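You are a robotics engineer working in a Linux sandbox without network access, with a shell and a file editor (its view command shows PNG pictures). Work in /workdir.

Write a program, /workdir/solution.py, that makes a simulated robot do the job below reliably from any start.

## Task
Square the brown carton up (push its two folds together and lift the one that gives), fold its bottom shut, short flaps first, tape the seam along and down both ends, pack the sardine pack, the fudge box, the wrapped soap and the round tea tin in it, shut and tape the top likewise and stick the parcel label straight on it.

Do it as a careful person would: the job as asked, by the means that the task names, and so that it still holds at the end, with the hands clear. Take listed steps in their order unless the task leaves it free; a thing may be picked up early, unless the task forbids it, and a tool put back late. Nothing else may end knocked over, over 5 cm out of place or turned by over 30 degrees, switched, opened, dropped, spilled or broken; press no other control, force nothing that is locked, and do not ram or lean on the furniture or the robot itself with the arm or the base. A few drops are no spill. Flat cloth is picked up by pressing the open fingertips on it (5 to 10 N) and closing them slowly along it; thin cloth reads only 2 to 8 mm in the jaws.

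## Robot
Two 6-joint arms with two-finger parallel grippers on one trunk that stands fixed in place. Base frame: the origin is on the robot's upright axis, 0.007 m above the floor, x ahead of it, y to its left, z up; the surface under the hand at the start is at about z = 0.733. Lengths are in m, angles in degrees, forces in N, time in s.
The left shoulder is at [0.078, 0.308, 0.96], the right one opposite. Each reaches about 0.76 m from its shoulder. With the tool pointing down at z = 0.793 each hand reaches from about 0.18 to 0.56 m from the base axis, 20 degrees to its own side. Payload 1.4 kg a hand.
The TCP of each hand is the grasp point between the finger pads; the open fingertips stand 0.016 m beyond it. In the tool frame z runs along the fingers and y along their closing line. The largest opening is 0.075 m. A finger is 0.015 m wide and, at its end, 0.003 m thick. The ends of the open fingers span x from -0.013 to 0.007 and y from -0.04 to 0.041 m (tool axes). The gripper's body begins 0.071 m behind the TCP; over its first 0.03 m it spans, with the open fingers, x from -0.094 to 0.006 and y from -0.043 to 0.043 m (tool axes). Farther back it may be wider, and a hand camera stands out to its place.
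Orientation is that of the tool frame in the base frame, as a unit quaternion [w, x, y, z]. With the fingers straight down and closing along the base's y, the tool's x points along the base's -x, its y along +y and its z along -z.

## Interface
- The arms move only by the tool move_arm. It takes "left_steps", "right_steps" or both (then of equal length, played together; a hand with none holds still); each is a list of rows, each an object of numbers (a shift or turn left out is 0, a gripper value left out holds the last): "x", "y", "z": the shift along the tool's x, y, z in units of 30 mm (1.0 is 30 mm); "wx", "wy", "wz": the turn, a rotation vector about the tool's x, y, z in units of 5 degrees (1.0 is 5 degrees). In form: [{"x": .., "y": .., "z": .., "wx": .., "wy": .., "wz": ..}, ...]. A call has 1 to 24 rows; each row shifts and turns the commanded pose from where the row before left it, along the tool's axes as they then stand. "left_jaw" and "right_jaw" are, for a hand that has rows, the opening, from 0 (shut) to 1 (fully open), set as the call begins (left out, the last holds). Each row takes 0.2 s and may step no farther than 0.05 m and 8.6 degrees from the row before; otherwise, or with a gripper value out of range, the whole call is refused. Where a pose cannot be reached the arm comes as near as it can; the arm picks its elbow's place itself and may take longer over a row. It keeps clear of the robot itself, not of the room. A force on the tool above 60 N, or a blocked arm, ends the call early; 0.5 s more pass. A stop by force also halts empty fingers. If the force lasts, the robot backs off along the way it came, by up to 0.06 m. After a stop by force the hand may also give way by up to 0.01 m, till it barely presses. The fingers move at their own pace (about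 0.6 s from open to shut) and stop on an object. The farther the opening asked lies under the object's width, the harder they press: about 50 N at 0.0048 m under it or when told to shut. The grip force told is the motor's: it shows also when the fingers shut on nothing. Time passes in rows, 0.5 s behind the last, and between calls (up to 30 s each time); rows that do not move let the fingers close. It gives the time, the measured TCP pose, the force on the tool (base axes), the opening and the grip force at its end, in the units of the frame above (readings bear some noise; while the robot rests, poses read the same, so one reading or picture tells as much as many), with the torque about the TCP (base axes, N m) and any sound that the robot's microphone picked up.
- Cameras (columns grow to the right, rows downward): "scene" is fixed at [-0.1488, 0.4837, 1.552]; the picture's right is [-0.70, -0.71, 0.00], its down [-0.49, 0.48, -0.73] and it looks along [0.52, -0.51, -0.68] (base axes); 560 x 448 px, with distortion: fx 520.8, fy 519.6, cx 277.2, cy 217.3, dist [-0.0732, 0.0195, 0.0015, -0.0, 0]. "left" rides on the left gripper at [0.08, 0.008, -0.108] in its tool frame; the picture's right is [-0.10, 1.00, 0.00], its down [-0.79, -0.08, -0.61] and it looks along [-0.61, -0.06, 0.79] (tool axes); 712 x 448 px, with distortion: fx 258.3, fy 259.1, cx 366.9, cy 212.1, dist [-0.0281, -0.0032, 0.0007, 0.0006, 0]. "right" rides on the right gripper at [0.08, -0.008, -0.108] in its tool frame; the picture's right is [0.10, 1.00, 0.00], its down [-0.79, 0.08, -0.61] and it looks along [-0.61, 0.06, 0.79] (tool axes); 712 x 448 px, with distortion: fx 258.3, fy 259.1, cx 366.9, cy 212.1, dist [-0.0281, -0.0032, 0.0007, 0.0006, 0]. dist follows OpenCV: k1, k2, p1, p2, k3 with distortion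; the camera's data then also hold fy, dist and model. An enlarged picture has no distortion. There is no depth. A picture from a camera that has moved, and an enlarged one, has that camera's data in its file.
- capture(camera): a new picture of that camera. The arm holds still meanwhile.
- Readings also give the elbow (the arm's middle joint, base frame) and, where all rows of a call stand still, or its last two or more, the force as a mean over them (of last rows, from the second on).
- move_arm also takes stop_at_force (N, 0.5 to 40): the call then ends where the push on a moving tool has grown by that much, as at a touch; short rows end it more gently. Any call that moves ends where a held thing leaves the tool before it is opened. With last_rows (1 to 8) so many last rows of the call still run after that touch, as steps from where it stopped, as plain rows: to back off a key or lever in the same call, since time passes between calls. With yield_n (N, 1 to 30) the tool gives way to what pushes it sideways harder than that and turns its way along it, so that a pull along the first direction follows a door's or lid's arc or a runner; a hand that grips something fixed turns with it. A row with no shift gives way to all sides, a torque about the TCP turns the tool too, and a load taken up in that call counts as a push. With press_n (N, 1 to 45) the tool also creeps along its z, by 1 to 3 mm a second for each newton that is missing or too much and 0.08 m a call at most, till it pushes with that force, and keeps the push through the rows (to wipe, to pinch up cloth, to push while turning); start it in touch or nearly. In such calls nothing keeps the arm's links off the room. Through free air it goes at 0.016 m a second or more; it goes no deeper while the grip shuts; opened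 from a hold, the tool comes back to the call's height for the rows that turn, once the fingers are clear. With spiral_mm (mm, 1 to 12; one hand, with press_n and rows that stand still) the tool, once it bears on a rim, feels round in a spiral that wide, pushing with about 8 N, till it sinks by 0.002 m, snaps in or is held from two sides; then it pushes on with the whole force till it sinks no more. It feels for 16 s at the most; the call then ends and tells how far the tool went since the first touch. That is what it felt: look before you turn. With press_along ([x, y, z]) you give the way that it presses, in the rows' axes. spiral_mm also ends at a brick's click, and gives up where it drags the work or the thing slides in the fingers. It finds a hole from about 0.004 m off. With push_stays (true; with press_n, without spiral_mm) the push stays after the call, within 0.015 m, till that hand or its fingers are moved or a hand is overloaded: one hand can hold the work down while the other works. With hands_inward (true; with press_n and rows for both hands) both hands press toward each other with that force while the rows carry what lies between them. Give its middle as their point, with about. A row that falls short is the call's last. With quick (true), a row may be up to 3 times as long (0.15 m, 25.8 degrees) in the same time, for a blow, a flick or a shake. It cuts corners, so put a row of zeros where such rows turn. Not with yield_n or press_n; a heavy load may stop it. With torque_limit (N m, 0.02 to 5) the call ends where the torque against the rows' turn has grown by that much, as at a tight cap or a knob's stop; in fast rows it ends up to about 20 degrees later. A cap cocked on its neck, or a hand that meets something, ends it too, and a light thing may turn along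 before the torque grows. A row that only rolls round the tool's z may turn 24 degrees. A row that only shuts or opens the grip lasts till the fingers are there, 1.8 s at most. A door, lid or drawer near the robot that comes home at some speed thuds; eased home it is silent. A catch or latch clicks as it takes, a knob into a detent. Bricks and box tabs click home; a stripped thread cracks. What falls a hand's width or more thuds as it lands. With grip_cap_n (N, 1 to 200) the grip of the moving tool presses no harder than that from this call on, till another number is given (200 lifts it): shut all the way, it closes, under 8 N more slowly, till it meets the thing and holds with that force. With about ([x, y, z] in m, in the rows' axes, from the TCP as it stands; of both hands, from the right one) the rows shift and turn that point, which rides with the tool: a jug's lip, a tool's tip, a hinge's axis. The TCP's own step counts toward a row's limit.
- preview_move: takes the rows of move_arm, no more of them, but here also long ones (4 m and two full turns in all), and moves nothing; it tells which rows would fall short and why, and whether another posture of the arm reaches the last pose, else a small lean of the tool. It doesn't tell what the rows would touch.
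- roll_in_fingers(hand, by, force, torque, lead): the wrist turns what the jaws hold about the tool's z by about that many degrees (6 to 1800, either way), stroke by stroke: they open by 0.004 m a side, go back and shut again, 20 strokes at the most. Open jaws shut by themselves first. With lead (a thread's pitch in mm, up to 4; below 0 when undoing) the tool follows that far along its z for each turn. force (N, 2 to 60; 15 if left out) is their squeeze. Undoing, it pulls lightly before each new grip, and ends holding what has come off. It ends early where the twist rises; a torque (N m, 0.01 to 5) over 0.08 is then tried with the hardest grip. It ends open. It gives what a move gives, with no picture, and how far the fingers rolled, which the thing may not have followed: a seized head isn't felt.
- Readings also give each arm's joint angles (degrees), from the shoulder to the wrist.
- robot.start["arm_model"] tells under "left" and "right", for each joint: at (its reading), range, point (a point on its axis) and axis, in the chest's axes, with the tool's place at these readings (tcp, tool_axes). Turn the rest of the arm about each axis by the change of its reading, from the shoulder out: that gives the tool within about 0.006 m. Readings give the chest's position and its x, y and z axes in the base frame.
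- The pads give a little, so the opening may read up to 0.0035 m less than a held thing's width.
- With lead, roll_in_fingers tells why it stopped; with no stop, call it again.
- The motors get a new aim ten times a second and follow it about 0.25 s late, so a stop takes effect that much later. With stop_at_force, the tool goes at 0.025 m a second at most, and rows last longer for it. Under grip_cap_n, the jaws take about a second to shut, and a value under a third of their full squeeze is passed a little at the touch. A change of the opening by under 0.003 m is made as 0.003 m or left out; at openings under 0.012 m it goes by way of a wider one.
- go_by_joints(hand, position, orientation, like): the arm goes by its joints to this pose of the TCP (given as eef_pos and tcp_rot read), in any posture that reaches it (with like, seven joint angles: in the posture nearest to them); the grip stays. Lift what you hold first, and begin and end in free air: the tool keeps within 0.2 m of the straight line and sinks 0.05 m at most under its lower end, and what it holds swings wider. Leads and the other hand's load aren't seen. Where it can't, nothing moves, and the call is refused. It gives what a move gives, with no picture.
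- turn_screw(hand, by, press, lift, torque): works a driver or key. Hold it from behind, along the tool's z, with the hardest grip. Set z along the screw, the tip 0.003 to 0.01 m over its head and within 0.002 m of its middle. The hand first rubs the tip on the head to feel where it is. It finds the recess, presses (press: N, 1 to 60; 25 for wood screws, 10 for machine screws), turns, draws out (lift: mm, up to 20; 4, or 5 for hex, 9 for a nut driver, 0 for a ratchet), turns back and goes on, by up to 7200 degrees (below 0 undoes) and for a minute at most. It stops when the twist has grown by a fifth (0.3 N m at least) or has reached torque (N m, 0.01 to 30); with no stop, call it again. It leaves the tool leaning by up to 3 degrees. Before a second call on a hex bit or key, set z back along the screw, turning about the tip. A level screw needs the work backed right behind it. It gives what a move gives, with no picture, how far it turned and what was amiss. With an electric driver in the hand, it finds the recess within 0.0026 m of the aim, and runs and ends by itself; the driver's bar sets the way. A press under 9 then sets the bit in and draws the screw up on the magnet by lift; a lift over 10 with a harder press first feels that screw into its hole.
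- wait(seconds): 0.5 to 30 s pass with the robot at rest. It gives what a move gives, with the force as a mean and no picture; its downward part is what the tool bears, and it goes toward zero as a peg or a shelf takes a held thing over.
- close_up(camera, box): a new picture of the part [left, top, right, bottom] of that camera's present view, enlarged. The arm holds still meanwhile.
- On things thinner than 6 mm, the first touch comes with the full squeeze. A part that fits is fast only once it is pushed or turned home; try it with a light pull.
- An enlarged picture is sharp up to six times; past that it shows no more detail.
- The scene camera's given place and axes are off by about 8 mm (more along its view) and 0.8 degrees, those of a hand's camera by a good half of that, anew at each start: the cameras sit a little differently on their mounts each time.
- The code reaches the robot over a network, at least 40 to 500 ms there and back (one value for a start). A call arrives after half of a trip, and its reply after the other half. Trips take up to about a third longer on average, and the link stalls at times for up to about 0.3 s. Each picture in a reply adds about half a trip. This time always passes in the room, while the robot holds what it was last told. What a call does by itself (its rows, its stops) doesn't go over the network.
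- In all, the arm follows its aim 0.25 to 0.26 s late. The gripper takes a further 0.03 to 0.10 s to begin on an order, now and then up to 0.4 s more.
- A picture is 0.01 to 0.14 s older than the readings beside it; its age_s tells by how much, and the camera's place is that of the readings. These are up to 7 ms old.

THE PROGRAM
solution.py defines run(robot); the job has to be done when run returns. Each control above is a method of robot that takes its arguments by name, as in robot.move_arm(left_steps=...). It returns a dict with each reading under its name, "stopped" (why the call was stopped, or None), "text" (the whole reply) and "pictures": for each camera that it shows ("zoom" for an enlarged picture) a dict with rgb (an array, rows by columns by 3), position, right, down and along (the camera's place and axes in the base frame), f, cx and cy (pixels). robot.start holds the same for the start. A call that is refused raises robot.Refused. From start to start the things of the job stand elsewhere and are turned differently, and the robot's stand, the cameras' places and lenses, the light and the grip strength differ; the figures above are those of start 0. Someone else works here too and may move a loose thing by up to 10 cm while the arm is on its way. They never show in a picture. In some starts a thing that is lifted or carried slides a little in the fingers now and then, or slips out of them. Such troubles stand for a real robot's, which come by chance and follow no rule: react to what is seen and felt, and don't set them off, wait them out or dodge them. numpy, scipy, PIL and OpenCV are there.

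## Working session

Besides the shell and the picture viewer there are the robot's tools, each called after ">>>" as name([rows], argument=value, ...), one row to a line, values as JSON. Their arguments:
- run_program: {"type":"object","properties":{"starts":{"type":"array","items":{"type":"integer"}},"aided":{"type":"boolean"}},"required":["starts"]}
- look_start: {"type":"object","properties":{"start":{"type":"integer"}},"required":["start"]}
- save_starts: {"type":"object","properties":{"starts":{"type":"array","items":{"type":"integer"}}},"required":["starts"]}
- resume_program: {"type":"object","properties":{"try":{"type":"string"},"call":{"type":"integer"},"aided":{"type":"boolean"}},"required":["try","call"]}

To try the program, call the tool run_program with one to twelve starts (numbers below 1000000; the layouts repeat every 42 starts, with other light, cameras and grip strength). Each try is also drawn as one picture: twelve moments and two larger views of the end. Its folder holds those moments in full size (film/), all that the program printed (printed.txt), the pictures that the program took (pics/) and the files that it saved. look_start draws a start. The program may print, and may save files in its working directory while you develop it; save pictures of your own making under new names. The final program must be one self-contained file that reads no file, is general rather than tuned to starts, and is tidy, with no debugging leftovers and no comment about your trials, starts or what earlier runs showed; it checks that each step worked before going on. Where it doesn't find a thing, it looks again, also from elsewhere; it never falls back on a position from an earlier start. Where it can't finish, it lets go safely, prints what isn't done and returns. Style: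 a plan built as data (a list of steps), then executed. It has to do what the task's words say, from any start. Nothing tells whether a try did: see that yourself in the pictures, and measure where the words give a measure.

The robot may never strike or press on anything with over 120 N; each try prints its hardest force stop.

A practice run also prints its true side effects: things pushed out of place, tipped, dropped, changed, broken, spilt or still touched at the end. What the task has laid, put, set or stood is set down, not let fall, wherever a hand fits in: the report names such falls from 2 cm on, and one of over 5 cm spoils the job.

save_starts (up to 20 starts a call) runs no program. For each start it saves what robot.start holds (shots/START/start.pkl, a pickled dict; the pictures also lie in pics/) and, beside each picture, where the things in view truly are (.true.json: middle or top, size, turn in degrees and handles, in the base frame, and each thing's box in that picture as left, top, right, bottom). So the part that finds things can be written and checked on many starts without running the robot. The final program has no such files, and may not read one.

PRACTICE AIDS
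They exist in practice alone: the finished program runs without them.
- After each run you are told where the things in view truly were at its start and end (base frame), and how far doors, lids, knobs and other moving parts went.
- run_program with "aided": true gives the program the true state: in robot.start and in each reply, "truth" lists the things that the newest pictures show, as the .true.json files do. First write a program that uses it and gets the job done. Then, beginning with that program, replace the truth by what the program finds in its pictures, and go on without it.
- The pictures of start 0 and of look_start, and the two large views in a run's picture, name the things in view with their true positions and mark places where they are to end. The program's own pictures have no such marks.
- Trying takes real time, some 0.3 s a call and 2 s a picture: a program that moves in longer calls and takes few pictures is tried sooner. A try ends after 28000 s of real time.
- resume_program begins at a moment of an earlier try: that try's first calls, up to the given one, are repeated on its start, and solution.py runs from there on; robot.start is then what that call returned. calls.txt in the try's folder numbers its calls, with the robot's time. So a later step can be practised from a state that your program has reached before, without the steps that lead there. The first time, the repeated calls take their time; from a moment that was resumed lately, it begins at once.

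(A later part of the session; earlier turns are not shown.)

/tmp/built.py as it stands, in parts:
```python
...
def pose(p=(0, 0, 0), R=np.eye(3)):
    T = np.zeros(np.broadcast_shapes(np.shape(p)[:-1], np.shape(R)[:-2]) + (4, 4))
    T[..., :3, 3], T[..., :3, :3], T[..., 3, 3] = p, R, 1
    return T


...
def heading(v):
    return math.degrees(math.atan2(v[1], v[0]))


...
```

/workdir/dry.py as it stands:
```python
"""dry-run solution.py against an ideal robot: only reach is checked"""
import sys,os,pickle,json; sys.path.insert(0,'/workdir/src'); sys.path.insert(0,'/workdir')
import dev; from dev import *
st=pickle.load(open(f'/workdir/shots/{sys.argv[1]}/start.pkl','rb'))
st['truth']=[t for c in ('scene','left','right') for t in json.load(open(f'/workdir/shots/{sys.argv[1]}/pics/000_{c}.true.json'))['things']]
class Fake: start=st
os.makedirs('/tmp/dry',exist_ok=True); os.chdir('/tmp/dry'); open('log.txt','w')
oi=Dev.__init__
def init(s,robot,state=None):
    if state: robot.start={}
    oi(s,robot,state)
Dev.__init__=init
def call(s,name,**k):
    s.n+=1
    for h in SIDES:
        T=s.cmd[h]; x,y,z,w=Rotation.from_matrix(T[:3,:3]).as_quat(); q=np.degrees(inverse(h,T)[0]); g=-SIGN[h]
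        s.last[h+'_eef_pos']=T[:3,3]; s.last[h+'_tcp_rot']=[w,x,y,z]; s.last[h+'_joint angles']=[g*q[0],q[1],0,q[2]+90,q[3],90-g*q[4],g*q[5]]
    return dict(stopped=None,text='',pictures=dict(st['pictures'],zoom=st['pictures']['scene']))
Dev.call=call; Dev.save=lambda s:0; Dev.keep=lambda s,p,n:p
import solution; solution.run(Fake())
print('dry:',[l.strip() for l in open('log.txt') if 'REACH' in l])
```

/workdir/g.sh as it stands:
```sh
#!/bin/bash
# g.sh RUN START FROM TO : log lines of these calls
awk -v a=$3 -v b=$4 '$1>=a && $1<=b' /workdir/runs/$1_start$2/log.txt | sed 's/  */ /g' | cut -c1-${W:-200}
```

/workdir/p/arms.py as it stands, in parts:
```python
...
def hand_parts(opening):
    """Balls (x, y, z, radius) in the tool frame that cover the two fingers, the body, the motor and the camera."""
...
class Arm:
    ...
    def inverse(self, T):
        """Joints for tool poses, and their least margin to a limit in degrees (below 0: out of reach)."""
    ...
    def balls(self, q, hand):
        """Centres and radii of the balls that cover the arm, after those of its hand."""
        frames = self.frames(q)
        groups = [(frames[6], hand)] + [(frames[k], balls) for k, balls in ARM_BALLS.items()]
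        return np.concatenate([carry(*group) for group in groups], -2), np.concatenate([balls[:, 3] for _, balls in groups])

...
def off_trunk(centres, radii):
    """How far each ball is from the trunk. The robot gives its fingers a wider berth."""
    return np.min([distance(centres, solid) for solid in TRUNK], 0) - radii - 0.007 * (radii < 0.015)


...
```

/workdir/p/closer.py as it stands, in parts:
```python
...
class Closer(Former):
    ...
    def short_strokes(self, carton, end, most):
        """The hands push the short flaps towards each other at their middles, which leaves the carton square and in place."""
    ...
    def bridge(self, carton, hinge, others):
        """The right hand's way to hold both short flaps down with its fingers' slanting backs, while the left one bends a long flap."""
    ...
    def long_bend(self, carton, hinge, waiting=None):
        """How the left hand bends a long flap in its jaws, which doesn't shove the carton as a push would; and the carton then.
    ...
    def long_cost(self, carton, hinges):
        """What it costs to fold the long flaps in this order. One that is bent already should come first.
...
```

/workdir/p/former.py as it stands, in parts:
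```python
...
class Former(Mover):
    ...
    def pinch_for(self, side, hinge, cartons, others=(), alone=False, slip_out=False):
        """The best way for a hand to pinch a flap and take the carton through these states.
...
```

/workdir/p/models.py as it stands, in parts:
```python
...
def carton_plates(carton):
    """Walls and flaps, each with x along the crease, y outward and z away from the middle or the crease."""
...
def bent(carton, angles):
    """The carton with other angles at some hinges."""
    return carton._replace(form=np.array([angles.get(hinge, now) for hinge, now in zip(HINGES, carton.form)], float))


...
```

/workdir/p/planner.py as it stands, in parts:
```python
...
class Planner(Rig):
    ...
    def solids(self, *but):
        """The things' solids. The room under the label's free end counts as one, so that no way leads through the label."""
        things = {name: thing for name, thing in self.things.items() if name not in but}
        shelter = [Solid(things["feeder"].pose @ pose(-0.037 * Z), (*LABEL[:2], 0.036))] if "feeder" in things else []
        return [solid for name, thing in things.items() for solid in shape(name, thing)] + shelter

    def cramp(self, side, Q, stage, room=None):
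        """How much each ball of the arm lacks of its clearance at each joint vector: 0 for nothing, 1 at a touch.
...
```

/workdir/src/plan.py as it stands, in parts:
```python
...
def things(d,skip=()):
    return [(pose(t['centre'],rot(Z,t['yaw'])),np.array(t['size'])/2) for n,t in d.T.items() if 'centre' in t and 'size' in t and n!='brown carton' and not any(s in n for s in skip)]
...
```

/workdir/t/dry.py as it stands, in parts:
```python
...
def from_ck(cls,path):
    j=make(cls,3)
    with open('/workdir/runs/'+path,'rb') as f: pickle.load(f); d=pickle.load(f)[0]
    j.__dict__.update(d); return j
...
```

```bash
cd /workdir/t; cat > q1.py <<'EOF'
from dry import *
from job import *
j=from_ck(Job,'130_start72/ck0389.pkl')
c=j.carton
print('table',j.table,{k:(mm(t.pose[:2,3]),round(heading(t.pose[:3,0]))) for k,t in j.things.items()},np.degrees(j.arms['right'].offsets).round(1),np.degrees(j.arms['left'].offsets).round(1))
for walls in LONG,LONG[::-1]:
    h=[(w,'bottom') for w in walls]; ch,after=j.long_bend(c,h[0]); print(walls,j.long_cost(c,h),why(*ch))
h=('back','bottom'); ch,after=j.long_bend(c,h)
q=j.arms['right'].inverse(ch[1].poses[1])[0]; ql=j.arms['left'].inverse(ch[0].poses[[1,3]])[0]
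held=carton_plates(bent(c,{h:HALF_SHUT}))
for nm,st in dict(bare=Stage(None,0,()),solids=Stage(None,0,j.solids('carton')),flaps=Stage(None,0,(),[held[w,'bottom'] for w in LONG]),other=Stage(None,0,(),other=ql[1])).items():
    l=j.cramp('right',q[None],st)[0]; print(nm,l.max().round(2),l.argmax(),len(l))
hand=np.vstack(hand_parts(0)); cen,r=AS_READ['right'].balls(q-j.arms['right'].offsets,hand); d=off_trunk(cen,r); print('trunk',mm(d.min()),mm(cen[d.argmin()]),len(hand))
for dx,dy,dyaw in [(0,0,-4),(0,0,-8),(.02,0,0),(0,.02,0),(-.02,0,0),(-.025,.02,-4),(0,0,5)]:
    cc=c._replace(pose=pose(c.pose[:3,3]+[dx,dy,0],rot(Z,dyaw)@c.pose[:3,:3])); print(dx,dy,dyaw,[round(x.cost,1) for x in j.long_bend(cc,h)[0]],round(j.long_cost(cc,[h,('front','bottom')]),1))
EOF
time OPENBLAS_NUM_THREADS=1 python3 q1.py | sed 's/array//g; s/np.float64//g'; cd ..; for d in runs/12[7-9]_* runs/130_*; do r=$(basename $d | cut -d_ -f1); s=$(basename $d | sed 's/.*start//');  W=300 ./g.sh $r $s 0 3000 2>/dev/null | grep -B1 -E " long .*\) \((r|right) " | grep -v "^--" | sed 's/top \[[^]]*\]//g; s/bot \[[^]]*\]//g; s/ERR.*//; s/roll.*//; s/seen carton [^[]*//; s/lack [^]]*]//g' | paste - - | head -2 | sed "s/^/$r $s /" | cut -c1-200; done | grep -E "right|left" | head -50
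```

```text
table 0.7335654946641776 {'carton': (([ 436., -223.]), 121), 'leaflet': (([ 714., -314.]), 12), 'feeder': (([574.,  38.]), 3), 'tape gun': (([ 629., -657.]), 27), 'sardine pack': (([326., 156.]), 32), 'fudge box': (([327.,  23.]), 0), 'wrapped soap': (([425.,  99.]), -135), 'tea tin': (([513., 147.]), 176)} [-0.   0.2 -0.4 -4.4  1.3 -1.8] [-0.2  0.2  0.5  0.8  1.2  2.2]
('back', 'front') 14.666377779846693 [('left', (2.57), 'margin', 24, 'lack', ([0. , 0. , 0. , 0.1, 0.6, 0. ]), 'q', ([-39.,  18.,   6.,  -2., -20.,   6.])), ('right', (9.24), 'margin', 4, 'lack', ([0.1, 1.3, 0.1, 1.3]), 'q', ([ -4.,  26., -12.,  80.,  46.,  69.]))]
('front', 'back') 15.672756700155109 [('l', (1.7)), ('right', (7.84), 'margin', 3, 'lack', ([0. , 1.2, 0. , 1.2]), 'q', ([ -0.,  36., -28.,  81.,  46.,  74.]))]
bare 0.0 0 49
solids 0.0 0 49
flaps 1.34 31 49
other 0.0 0 49
trunk 118.0 [ 113. -304. 1016.] 38
0 0 -4 [(2.6), (6.4)] 11.5
0 0 -8 [(2.6), (4.4)] 9.4
0.02 0 0 [(2.6), (19.9)] 25.5
0 0.02 0 [(2.6), (6.7)] 11.9
-0.02 0 0 [(2.6), (9.0)] 14.0
-0.025 0.02 -4 [(2.6), (4.3)] 9.0
0 0 5 [(2.6), (25.6)] 31.8
127 31 285 [389 -208 135] yaw 120 	285 long (back bottom) ((left 2.57 margin 25  q [-39 10 13 -2 -21 2]) (right 4.49 margin 5  q [-3 15 2 83 44 72]))
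127 31 914 [414 -212 52] yaw 118 	914 long (back top) ((left 2.7 margin 12  q [-64 13 30 -23 2 -2]) (right 4.07 margin 23  q [1 31 -1 65 46 68]))
127 32 311 [430 -165 134] yaw 118 	311 long (back bottom) ((left 2.76 margin 18  q [-32 10 13 -0 -29 10]) (right 3.42 margin 8  q [4 22 -8 80 46 67]))
127 32 1040 [440 -213 51] yaw 122 	1040 long (front top) ((left 3.53 margin 5  q [-39 19 21 -19 -18 7]) (right 2.94 margin 14  q [-2 31 -1 74 43 65]))
127 33 371 [447 -227 136] yaw 113 	371 long (back bottom) ((l 2.1) (right 4.95 margin 7  q [-4 26 -12 79 45 80]))
127 33 1030 [431 -203 52] yaw 117 	1030 long (back top) ((left 2.94 margin 10  q [-62 12 31 -23 -2 -1]) (right 4.16 margin 22  q [2 36 -9 64 47 72]))
127 34 416 [427 -235 135] yaw 117 	416 long (back bottom) ((l 2.4) (right 4.41 margin 4  q [-6 22 -6 84 45 66]))
127 34 1042 [407 -213 51] yaw 118 	1042 long (back top) ((left 2.88 margin 9  q [-65 14 30 -24 2 -3]) (right 3.98 margin 26  q [1 30 3 62 46 68]))
127 35 348 [455 -232 136] yaw 115 	348 long (back bottom) ((left 2.69 margin 27  q [-36 25 -10 7 -27 10]) (right 7.43 margin 7  q [-5 25 -14 81 46 76]))
127 35 1383 [440 -209 52] yaw 116 	1383 long (front top) ((left 3.76 margin 14  q [-37 24 4 5 -22 15]) (r 2.5))
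127 36 350 [450 -277 136] yaw 117 	350 long (front bottom) ((l 2.1) (right 21.1 margin 0  q [-7 38 -31 87 46 69]))
127 36 389 [451 -277 138] yaw 117 	389 long (front bottom) ((l 2.1) (right 20.6 margin -1  q [-7 38 -32 87 46 70]))
127 37 306 [427 -184 134] yaw 116 	306 long (back bottom) ((l 2.3) (right 3.36 margin 8  q [2 20 -4 80 46 67]))
127 37 1086 [432 -207 52] yaw 117 	1086 long (back top) ((l 2.4) (right 4.43 margin 25  q [2 31 -3 63 46 77]))
127 38 381 [448 -229 134] yaw 116 	381 long (back bottom) ((left 2.54 margin 25  q [-37 22 -4 5 -25 9]) (right 6.91 margin 6  q [-4 25 -12 81 46 75]))
127 38 998 [419 -206 52] yaw 116 	998 long (back top) ((left 2.78 margin 11  q [-62 9 33 -21 -3 -1]) (right 4.38 margin 26  q [3 31 -3 61 46 80]))
127 39 436 [403 -170 134] yaw 118 	436 long (back bottom) ((l 2.5) (right 3.38 margin 7  q [3 20 -3 79 46 66]))
127 39 1139 [408 -196 52] yaw 118 	1139 long (back top) ((left 3.29 margin 7  q [-65 10 35 -24 2 -2]) (right 4.3 margin 25  q [2 31 -1 61 45 77]))
127 40 415 [383 -213 132] yaw 117 	415 long (back bottom) ((l 2.5) (right 3.97 margin 3  q [-3 13 2 85 44 70]))
127 40 1037 [397 -215 50] yaw 121 	1037 long (front top) ((left 3.07 margin 7  q [-42 14 25 -18 -16 5]) (right 2.73 margin 16  q [-3 22 10 72 44 59]))
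127 41 437 [389 -198 136] yaw 120 	437 long (back bottom) ((left 2.56 margin 24  q [-39 6 16 -0 -21 3]) (right 4.24 margin 5  q [-0 13 2 83 45 69]))
127 41 1266 [396 -211 53] yaw 116 	1266 long (back top) ((left 2.93 margin 9  q [-66 8 33 -21 1 -2]) (right 4.31 margin 28  q [2 23 8 60 46 78]))
128 109 473 [430 -220 135] yaw 122 	473 long (back bottom) ((left 2.61 margin 28  q [-40 17 5 -1 -18 4]) (right 7 margin 4  q [-4 24 -9 84 45 67]))
128 43 341 [392 -186 136] yaw 122 	341 long (back bottom) ((left 2.54 margin 24  q [-38 6 17 -2 -19 6]) (right 4.45 margin 6  q [2 17 -1 81 45 76]))
128 43 903 [404 -200 51] yaw 118 	903 long (back top) ((left 2.67 margin 12  q [-64 10 33 -23 1 -1]) (right 4.19 margin 25  q [3 30 0 62 46 71]))
128 45 492 [386 -217 134] yaw 123 	492 long (back bottom) ((left 2.56 margin 27  q [-44 6 17 -3 -12 3]) (right 6.87 margin 4  q [-5 15 2 84 45 64]))
128 45 1183 [373 -210 51] yaw 119 	1183 long (front top) ((left 4.22 margin 2  q [-44 10 32 -20 -16 6]) (r 2.4))
128 62 378 [407 -181 136] yaw 120 	378 long (back bottom) ((left 2.67 margin 26  q [-35 10 12 1 -24 5]) (right 4.03 margin 2  q [3 22 -8 85 45 67]))
128 62 1083 [408 -203 51] yaw 119 	1083 long (front top) ((left 3.63 margin 3  q [-39 16 24 -18 -21 8]) (right 2.55 margin 19  q [-0 24 8 68 45 65]))
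128 63 441 [382 -254 134] yaw 120 	441 long (back bottom) ((l 2.4) (right 8.01 margin 3  q [-12 10 9 85 44 59]))
128 63 1596 [386 -217 51] yaw 117 	1596 long (front top) ((left 4.11 margin 13  q [-39 20 13 -0 -21 11]) (right 2.73 margin 23  q [-5 16 21 65 44 62]))
128 64 288 [410 -186 133] yaw 120 	288 long (back bottom) ((left 2.73 margin 24  q [-35 11 11 1 -26 4]) (right 4.21 margin 2  q [1 20 -6 86 44 72]))
128 64 918 [408 -179 50] yaw 116 	918 long (back top) ((l 2.3) (right 4.22 margin 32  q [5 25 5 56 46 78]))
128 65 321 [430 -210 134] yaw 114 	321 long (back bottom) ((left 2.62 margin 24  q [-36 20 -1 4 -28 10]) (right 3.97 margin 7  q [-3 22 -8 80 46 74]))
128 65 1002 [416 -200 51] yaw 116 	1002 long (back top) ((left 2.57 margin 14  q [-62 11 32 -23 -3 -0]) (right 4.13 margin 25  q [2 31 -2 62 46 79]))
128 69 352 [376 -191 135] yaw 119 	352 long (back bottom) ((left 2.58 margin 26  q [-38 7 15 0 -22 5]) (right 4 margin 3  q [-0 14 1 85 45 65]))
128 69 1162 [402 -200 50] yaw 116 	1162 long (front top) ((left 3.85 margin 3  q [-37 17 21 -16 -24 10]) (right 2.53 margin 22  q [-1 21 12 66 46 62]))
128 77 392 [447 -229 136] yaw 116 	392 long (back bottom) ((left 2.53 margin 26  q [-37 22 -4 5 -25 10]) (right 7.66 margin 6  q [-4 24 -12 82 46 75]))
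128 77 1101 [442 -198 52] yaw 119 	1101 long (front top) ((left 3.12 margin 3  q [-35 19 19 -15 -24 9]) (r 2.4))
128 78 326 [438 -187 135] yaw 120 	326 long (back bottom) ((left 2.55 margin 25  q [-34 15 6 1 -25 8]) (right 4.78 margin 3  q [1 27 -15 84 45 72]))
128 78 1121 [433 -205 52] yaw 121 	1121 long (front top) ((left 3.44 margin 5  q [-38 19 21 -18 -20 8]) (right 2.83 margin 13  q [-1 31 -2 73 44 62]))
129 108 661 [328 -256 136] yaw 120 	661 long (front bottom) ((l 1.9) (right 5.49 margin 5  q [-8 12 7 83 45 59]))
129 110 427 [434 -200 134] yaw 115 	427 long (back bottom) ((left 2.83 margin 24  q [-35 20 0 2 -28 11]) (right 3.96 margin 3  q [-2 24 -10 85 46 62]))
129 110 1135 [418 -197 51] yaw 117 	1135 long (back top) ((l 2.4) (right 4.02 margin 26  q [2 30 -1 62 46 71]))
129 42 356 [384 -198 135] yaw 118 	356 long (back bottom) ((left 2.59 margin 18  q [-38 8 18 -4 -24 4]) (right 3.11 margin 8  q [0 10 9 80 44 67]))
129 42 1137 [384 -196 52] yaw 117 	1137 long (back top) ((left 3.58 margin 5  q [-67 8 38 -24 3 -3]) (right 4.07 margin 34  q [4 20 17 54 46 74]))
129 44 415 [381 -198 135] yaw 119 	415 long (front bottom) ((l 1.4) (right 4.28 margin 9  q [3 20 -5 79 46 70]))
129 44 1328 [375 -208 51] yaw 117 	1328 long (front top) ((left 3.69 margin 15  q [-42 16 17 0 -19 10]) (right 2.64 margin 23  q [-3 15 21 65 45 58]))
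129 46 310 [398 -159 135] yaw 121 	310 long (back bottom) ((left 2.63 margin 22  q [-34 3 18 2 -24 5]) (right 3.72 margin 10  q [5 16 -2 78 45 76]))
129 46 912 [404 -203 52] yaw 118 	912 long (back top) ((left 2.94 margin 9  q [-67 9 32 -20 5 -3]) (right 4.02 margin 23  q [1 29 -0 65 46 69]))
real	0m3.773s
user	0m3.575s
sys	0m0.187s
```

```bash
cd /workdir; W=210 ./g.sh 130 72 593 700 | grep -v "^[0-9]* (\[" | sed 's/top \[[^]]*\]//g' | head -40; sed -n 1,75p p/taper.py
```

```text
593 seen carton 0.71/0.71 371 [312 -283 139] yaw 61 roll -180 pitch 0 c 89  bot [86 64 86 40] ERR [0 -5 -1] 0 [0 1 3 0 2 -2 -0 -3 1]
593 shift 19.6 0 0 ((l 0) (r 1.5)) [409 -198] 116 0
600 seen carton 0.79/0.79 334 [314 -283 139] yaw 61 roll 180 pitch 0 c 89  bot [87 53 87 38] ERR [2 -5 -2] 0 [0 2 3 0 2 -1 -0 -1 -1]
620 seen carton 0.77/0.77 480 [407 -198 138] yaw 116 roll -179 pitch 0 c 89  bot [86 53 88 37] ERR [1 -5 -3] -0.4 [0 1 3 0 1 -2 0 -0 -1]
620 STEP 7 set_handy | sim 1167 wall 1341 cpu 203
626 seen carton 0.77/0.77 480 [407 -198 137] yaw 116 roll -179 pitch 0 c 89  bot [85 53 88 37] ERR [2 -5 -4] -0.4 [0 1 3 0 1 -3 0 -0 -2]
626 STEP 8 fold_short | sim 1167 wall 1351 cpu 205
632 seen carton 0.78/0.78 480 [407 -198 136] yaw 116 roll -179 pitch 0 c 89  bot [85 53 88 37] ERR [2 -5 -4] -0.4 [0 1 3 0 1 -3 0 -0 -2]
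632 long (back bottom) ((left 7.83 margin 19 lack [0.6 1.3 0.8 0.6 1.1 0] q [-64 11 39 -38 15 50]))
639 seen carton 0.82/0.82 403 [407 -210 138] yaw 119 roll -179 pitch 0 c 90  bot [85 53 86 36] ERR [3 -5 -3] -0.8 [1 1 3 1 1 -2 -0 -2 -2]
639 FAILED fold_long the carton was moved (fold_long:254 shut_long:223 pinch:320 check_still:161)
642 at failure TRUE [404 -205 141] yaw 119 roll -180 pitch 0 c 89  bot [87 53 88 38]
654 seen carton 0.73/0.73 548 [405 -213 139] yaw 119 roll -179 pitch -1 c 90  bot [85 53 86 38] ERR [1 -6 -2] -1.1 [1 2 3 1 1 -2 -0 -2 -0]
660 seen carton 0.73/0.73 549 [405 -213 140] yaw 119 roll -180 pitch -1 c 90  bot [85 53 86 38] ERR [1 -6 -1] -1.2 [1 3 3 1 1 -2 0 -2 0]
660 shift -2.18 0 -2.18
660 STEP 7 set_handy | sim 1216 wall 1418 cpu 221
666 seen carton 0.73/0.73 549 [405 -214 140] yaw 119 roll -180 pitch -1 c 90  bot [85 53 86 38] ERR [1 -6 -1] -1.2 [1 3 3 1 1 -2 0 -2 0]
666 STEP 8 fold_short | sim 1216 wall 1426 cpu 223
672 seen carton 0.73/0.73 550 [405 -214 140] yaw 119 roll -180 pitch -1 c 90  bot [85 53 86 38] ERR [0 -6 -0] -1.2 [1 3 3 1 1 -2 0 -2 0]
672 long (back bottom) ((left 9.57 margin 21 lack [0.3 1.4 0.8 0.6 1.2 0] q [-67 13 35 -36 22 49]))
678 seen carton 0.82/0.82 446 [405 -226 141] yaw 123 roll -180 pitch 0 c 90  bot [86 53 88 38] ERR [1 -7 -0] -1 [1 3 3 1 1 -1 -0 -0 0]
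678 FAILED fold_long the carton was moved (fold_long:254 shut_long:223 pinch:320 check_still:161)
681 at failure TRUE [404 -220 141] yaw 124 roll -180 pitch 0 c 89  bot [87 53 88 38]
693 seen carton 0.78/0.78 517 [406 -227 139] yaw 123 roll -179 pitch 0 c 90  bot [85 53 86 38] ERR [2 -6 -2] -0.6 [1 1 1 1 1 -2 -0 -2 0]
695 LEFT (fold the long bottom flaps)
from gunner import *

# ---------------------------------------------------------------- taping

# The roller's way: along the seam and above it, the gun's backward lean, and the push along the seam and upward.
# It goes lightly round the edges, where a push would make it jump.
END = LENGTH / 2 + CARD / 2 + ROLLER
TAPE_WAY = np.array([(-END - 0.05, -0.03, 12, 0, 0), (-END - 0.004, -0.067, 12, 0, 0), (-END, -0.067, 12, 6.2, 0), (-END, -0.0135, 12, 6.2, 0),
                     (-END, -0.015, 12, 1, 0), (-END + 0.002, 0.015, 14, 0.5, 0), (-0.107, ROLLER + 0.002, 16, 0.5, 0),
                     (-0.107, ROLLER, 16, 0.5, -6), (-0.112, ROLLER, 16, 0, -6), (0.009, ROLLER, 16, 0.7, -6),
                     (0.091, ROLLER, -25, 0.7, -6), (0.113, ROLLER, -30, 0, -6), (0.112, ROLLER, -30, 0, -1), (END + 0.002, 0.012, -40, 0, 0),
                     (END + 0.002, -0.016, -45, 0, 0), (END, -0.015, -45, -5.4, 0), (END, -0.066, -45, -5.4, 0), (END + 0.004, -0.066, -45, 0, 0),
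                     (END + 0.045, -0.066, -31, 0, 0)])

# The tape is heard to pay out once for each such length. The roller goes by these, since sounds close together are heard as one.
RIP = 0.02

# The way's stretches: from which row to which, and how often the tape is heard if it sticks all along: one way, and to and fro.
UP_WALL, OVER_EDGE, FIRST_HALF = (0, 3, 3, 3), (3, 8, 0, 0), (8, 9, 6, 11)
SECOND_HALF, DOWN_WALL, CUT = (9, 11, 5, 9), (11, 16, 3, 3), (16, 18, 0, 0)
HANDOVER = SECOND_HALF[0]

# The left hand holds first on both long flaps, then beside the seam; steeply and with both pads, else it slides or digs in.
# The jaws' opening; and the choices for the far fingertip's place along and across the seam, and the hand's heading, tilt and roll.
FIRST_HOLD = OPEN, grid((0.065, 0.08), [-OPEN / 2], [0], range(0, 37, 4), [180])
SECOND_HOLD = 0.055, grid((0.06, 0.08, 0.1), [-0.074], range(45, 91, 5), range(31, 48, 4), [0])


def gun_poses(S, way):
    return S @ pose(way[:, :1] * X + way[:, 1:2] * Z, rot(Y, -way[:, 2]) @ axes(Y, -Z))


class Taper(Gunner):
    """Tapes a seam with the gun in the right hand, while the left one holds the carton."""

    def taping(self):
        """The errand of taking the gun in a grip that reaches all along the seam."""
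        grips, prefer = gun_grips(True)
        stages = [Stage(gun @ GUN_HOLD @ grips @ turn(Y, slid), 0, ()) for gun in gun_poses(seam_frame(self.carton), TAPE_WAY) for slid in (-3, 3)]
        prefer = prefer + np.minimum(2 * self.rate("right", stages, stay=0), DOABLE)
        return Errand("tape gun", grips, prefer - prefer.min())

    def hold_for(self, S, moments, opening, choices):
        """The left hand's best way to press on the shut carton while the gun passes."""
        along, _, head, tilt, roll = choices.T
        turns, solids = rot(Z, -head) @ rot(Y, 180 + tilt) @ rot(Z, roll), self.solids("carton", "tape gun")
        poses = S @ tip_at(choices[:, :3] * [1, 1, 0] + opening / 2 * np.abs(turns[:, :, 1]) * [-1, 1, 0], turns)
        stages = [Stage(P, opening, solids + gun, other=q) for P, some in ((pose(0.075 * Z) @ poses, moments[:1]), (poses, moments)) for gun, q in some]
        return self.choose("left", stages, ((tilt - 25) / 30) ** 2 + np.maximum(0, tilt - 39) / 5 + 10 * (along - along.min()))

    def tape_plan(self, carton, grip):
        """The right hand's way with the gun, and the left hand's two holds."""
        S, held = seam_frame(carton), balls_round(shape("tape gun", Thing(pose())), grip)
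        guns = gun_poses(S, TAPE_WAY)
        way = self.choose("right", [Stage(gun @ grip, 0.022, self.solids("carton", "tape gun"), held=held) for gun in guns], stay=0)
        bulk = [solid._replace(half=np.add(solid.half, 0.012 * bool(solid.colour))) for solid in shape("tape gun", Thing(pose()))]
        passing = [(moved(gun, bulk), q) for gun, q in zip(guns, self.arms["right"].inverse(way.poses)[0])][HANDOVER:]
        return way, self.hold_for(S, passing[:1], *FIRST_HOLD), self.hold_for(S, passing, *SECOND_HOLD)

    def set_for_taping(self, attempt, end):
        """Set the carton so that the gun gets all along its seam. If the gun is in the hand already, it is put back for this only at need."""
        def cost(carton, grip=GUN_HOLD @ gun_grips(True)[0][2]):
            return max(0, np.dot([choice.cost for choice in self.tape_plan(carton, grip)], [3, 1, 1]) - 3.5)

        if self.load["right"].name:
            folded = flap_angles(self.watch(free=["left"]), LONG, end).min() > AJAR - 5
            if folded and cost(self.carton, inv(self.load["right"].thing.pose)) < 2 * FAIR:
                return
            self.return_gun(0)
            if not folded:
                raise Failed("a long flap has risen")
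        elif self.gun_amiss()[0] > 0.1 and attempt < 2:
            self.return_gun(0)
        self.set_handy(attempt, yaw=TAPING, further_cost=cost)
```

```bash
cd /workdir/t; cat > q1.py <<'EOF'
from dry import *
from job import *
j=from_ck(Job,'130_start72/ck0295.pkl')
for k in GOODS: j.things.pop(k)
c0=j.carton
for x,y in (.41,-.2),(.44,-.23),(.385,-.24):
  for yaw in 106,110,113,116,120:
    c=c0._replace(pose=pose([x,y,c0.pose[2,3]],rot(Z,yaw)@rot(X,180)),form=np.r_[90.,np.zeros(8)]); out=[]
    for w in SHORT:
        h=(w,'bottom'); cs=[bent(c,{h:a}) for a in (0,25,42,57,33)]; out.append(min(j.pinch_for(s,h,cs).cost for s in SIDES)); c=cs[-1]
    out+=[x_.cost for x_ in j.short_strokes(c,'bottom',132)[2]]
    c=bent(c,{(w,'bottom'):80 for w in SHORT})
    out+=[j.bridge(c,(w,'bottom'),[None]).cost for w in LONG]+[j.long_cost(c,[(w,'bottom') for w in LONG])]
    print(x,y,yaw,np.round(out,1))
EOF
time OPENBLAS_NUM_THREADS=1 python3 q1.py; cd ..; for d in runs/129_* runs/130_*; do r=$(basename $d | cut -d_ -f1); s=$(basename $d | sed 's/.*start//'); echo -n "$s: "; W=300 ./g.sh $r $s 0 3000 2>/dev/null | grep -B1 -E "STEP (5|6|8) " | grep -o "yaw [0-9-]*" | head -3 | tr '\n' ' '; done
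```

```text
0.41 -0.2 106 [4.  3.9 0.5 0.4 2.3 3.9 6.8]
0.41 -0.2 110 [4.  3.9 0.4 0.6 2.9 4.1 7.4]
0.41 -0.2 113 [4.  3.9 0.3 1.  3.6 4.4 8. ]
0.41 -0.2 116 [4.  4.  0.3 0.9 4.1 5.1 8.6]
0.41 -0.2 120 [4.  4.  0.3 1.2 4.9 5.7 9.5]
0.44 -0.23 106 [4.  3.9 0.7 0.4 3.4 4.4 8.1]
0.44 -0.23 110 [4.  4.  0.8 0.6 4.1 5.2 8.8]
0.44 -0.23 113 [4.  4.  0.9 0.7 4.7 5.7 9.6]
0.44 -0.23 116 [ 4.   4.1  0.9  0.6  6.6  6.5 11.5]
0.44 -0.23 120 [ 4.   4.3  0.8  1.3  9.4  7.8 14.6]
0.385 -0.24 106 [4.  3.9 0.5 0.4 3.2 4.1 7.6]
0.385 -0.24 110 [4.  3.9 0.6 0.6 3.9 4.7 8.2]
0.385 -0.24 113 [4.  4.  0.7 0.6 4.4 5.2 8.7]
0.385 -0.24 116 [ 4.   4.   0.7  0.6  6.3  5.6 10.9]
0.385 -0.24 120 [ 4.   4.1  0.7  0.9  9.2  6.3 14. ]
108: yaw 116 yaw 121 yaw 120 110: yaw 113 yaw 116 yaw 115 151: 42: yaw 116 yaw 120 yaw 118 44: yaw 116 yaw 120 yaw 119 46: yaw 117 yaw 120 yaw 121 47: yaw 115 48: yaw 116 yaw 117 yaw 115 49: yaw 116 yaw 120 yaw 118 50: yaw 116 yaw 120 yaw 119 55: yaw 116 yaw 117 yaw 117 61: yaw 117 yaw 123 yaw 125 151: yaw 116 yaw 121 yaw 120 51: yaw 116 yaw 120 yaw 118 52: yaw 116 yaw 120 yaw 120 53: yaw 116 yaw 121 yaw 120 54: yaw 116 yaw 122 yaw 123 56: 58: yaw 117 yaw 117 yaw 118 59: yaw 116 yaw 119 yaw 119 70: yaw 116 yaw 118 yaw 119 72: yaw 116 yaw 120 yaw 121 85: yaw 116 yaw 120 yaw 120 87: yaw 116 yaw 118 yaw 118 
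real	0m10.241s
user	0m9.984s
sys	0m0.201s
```

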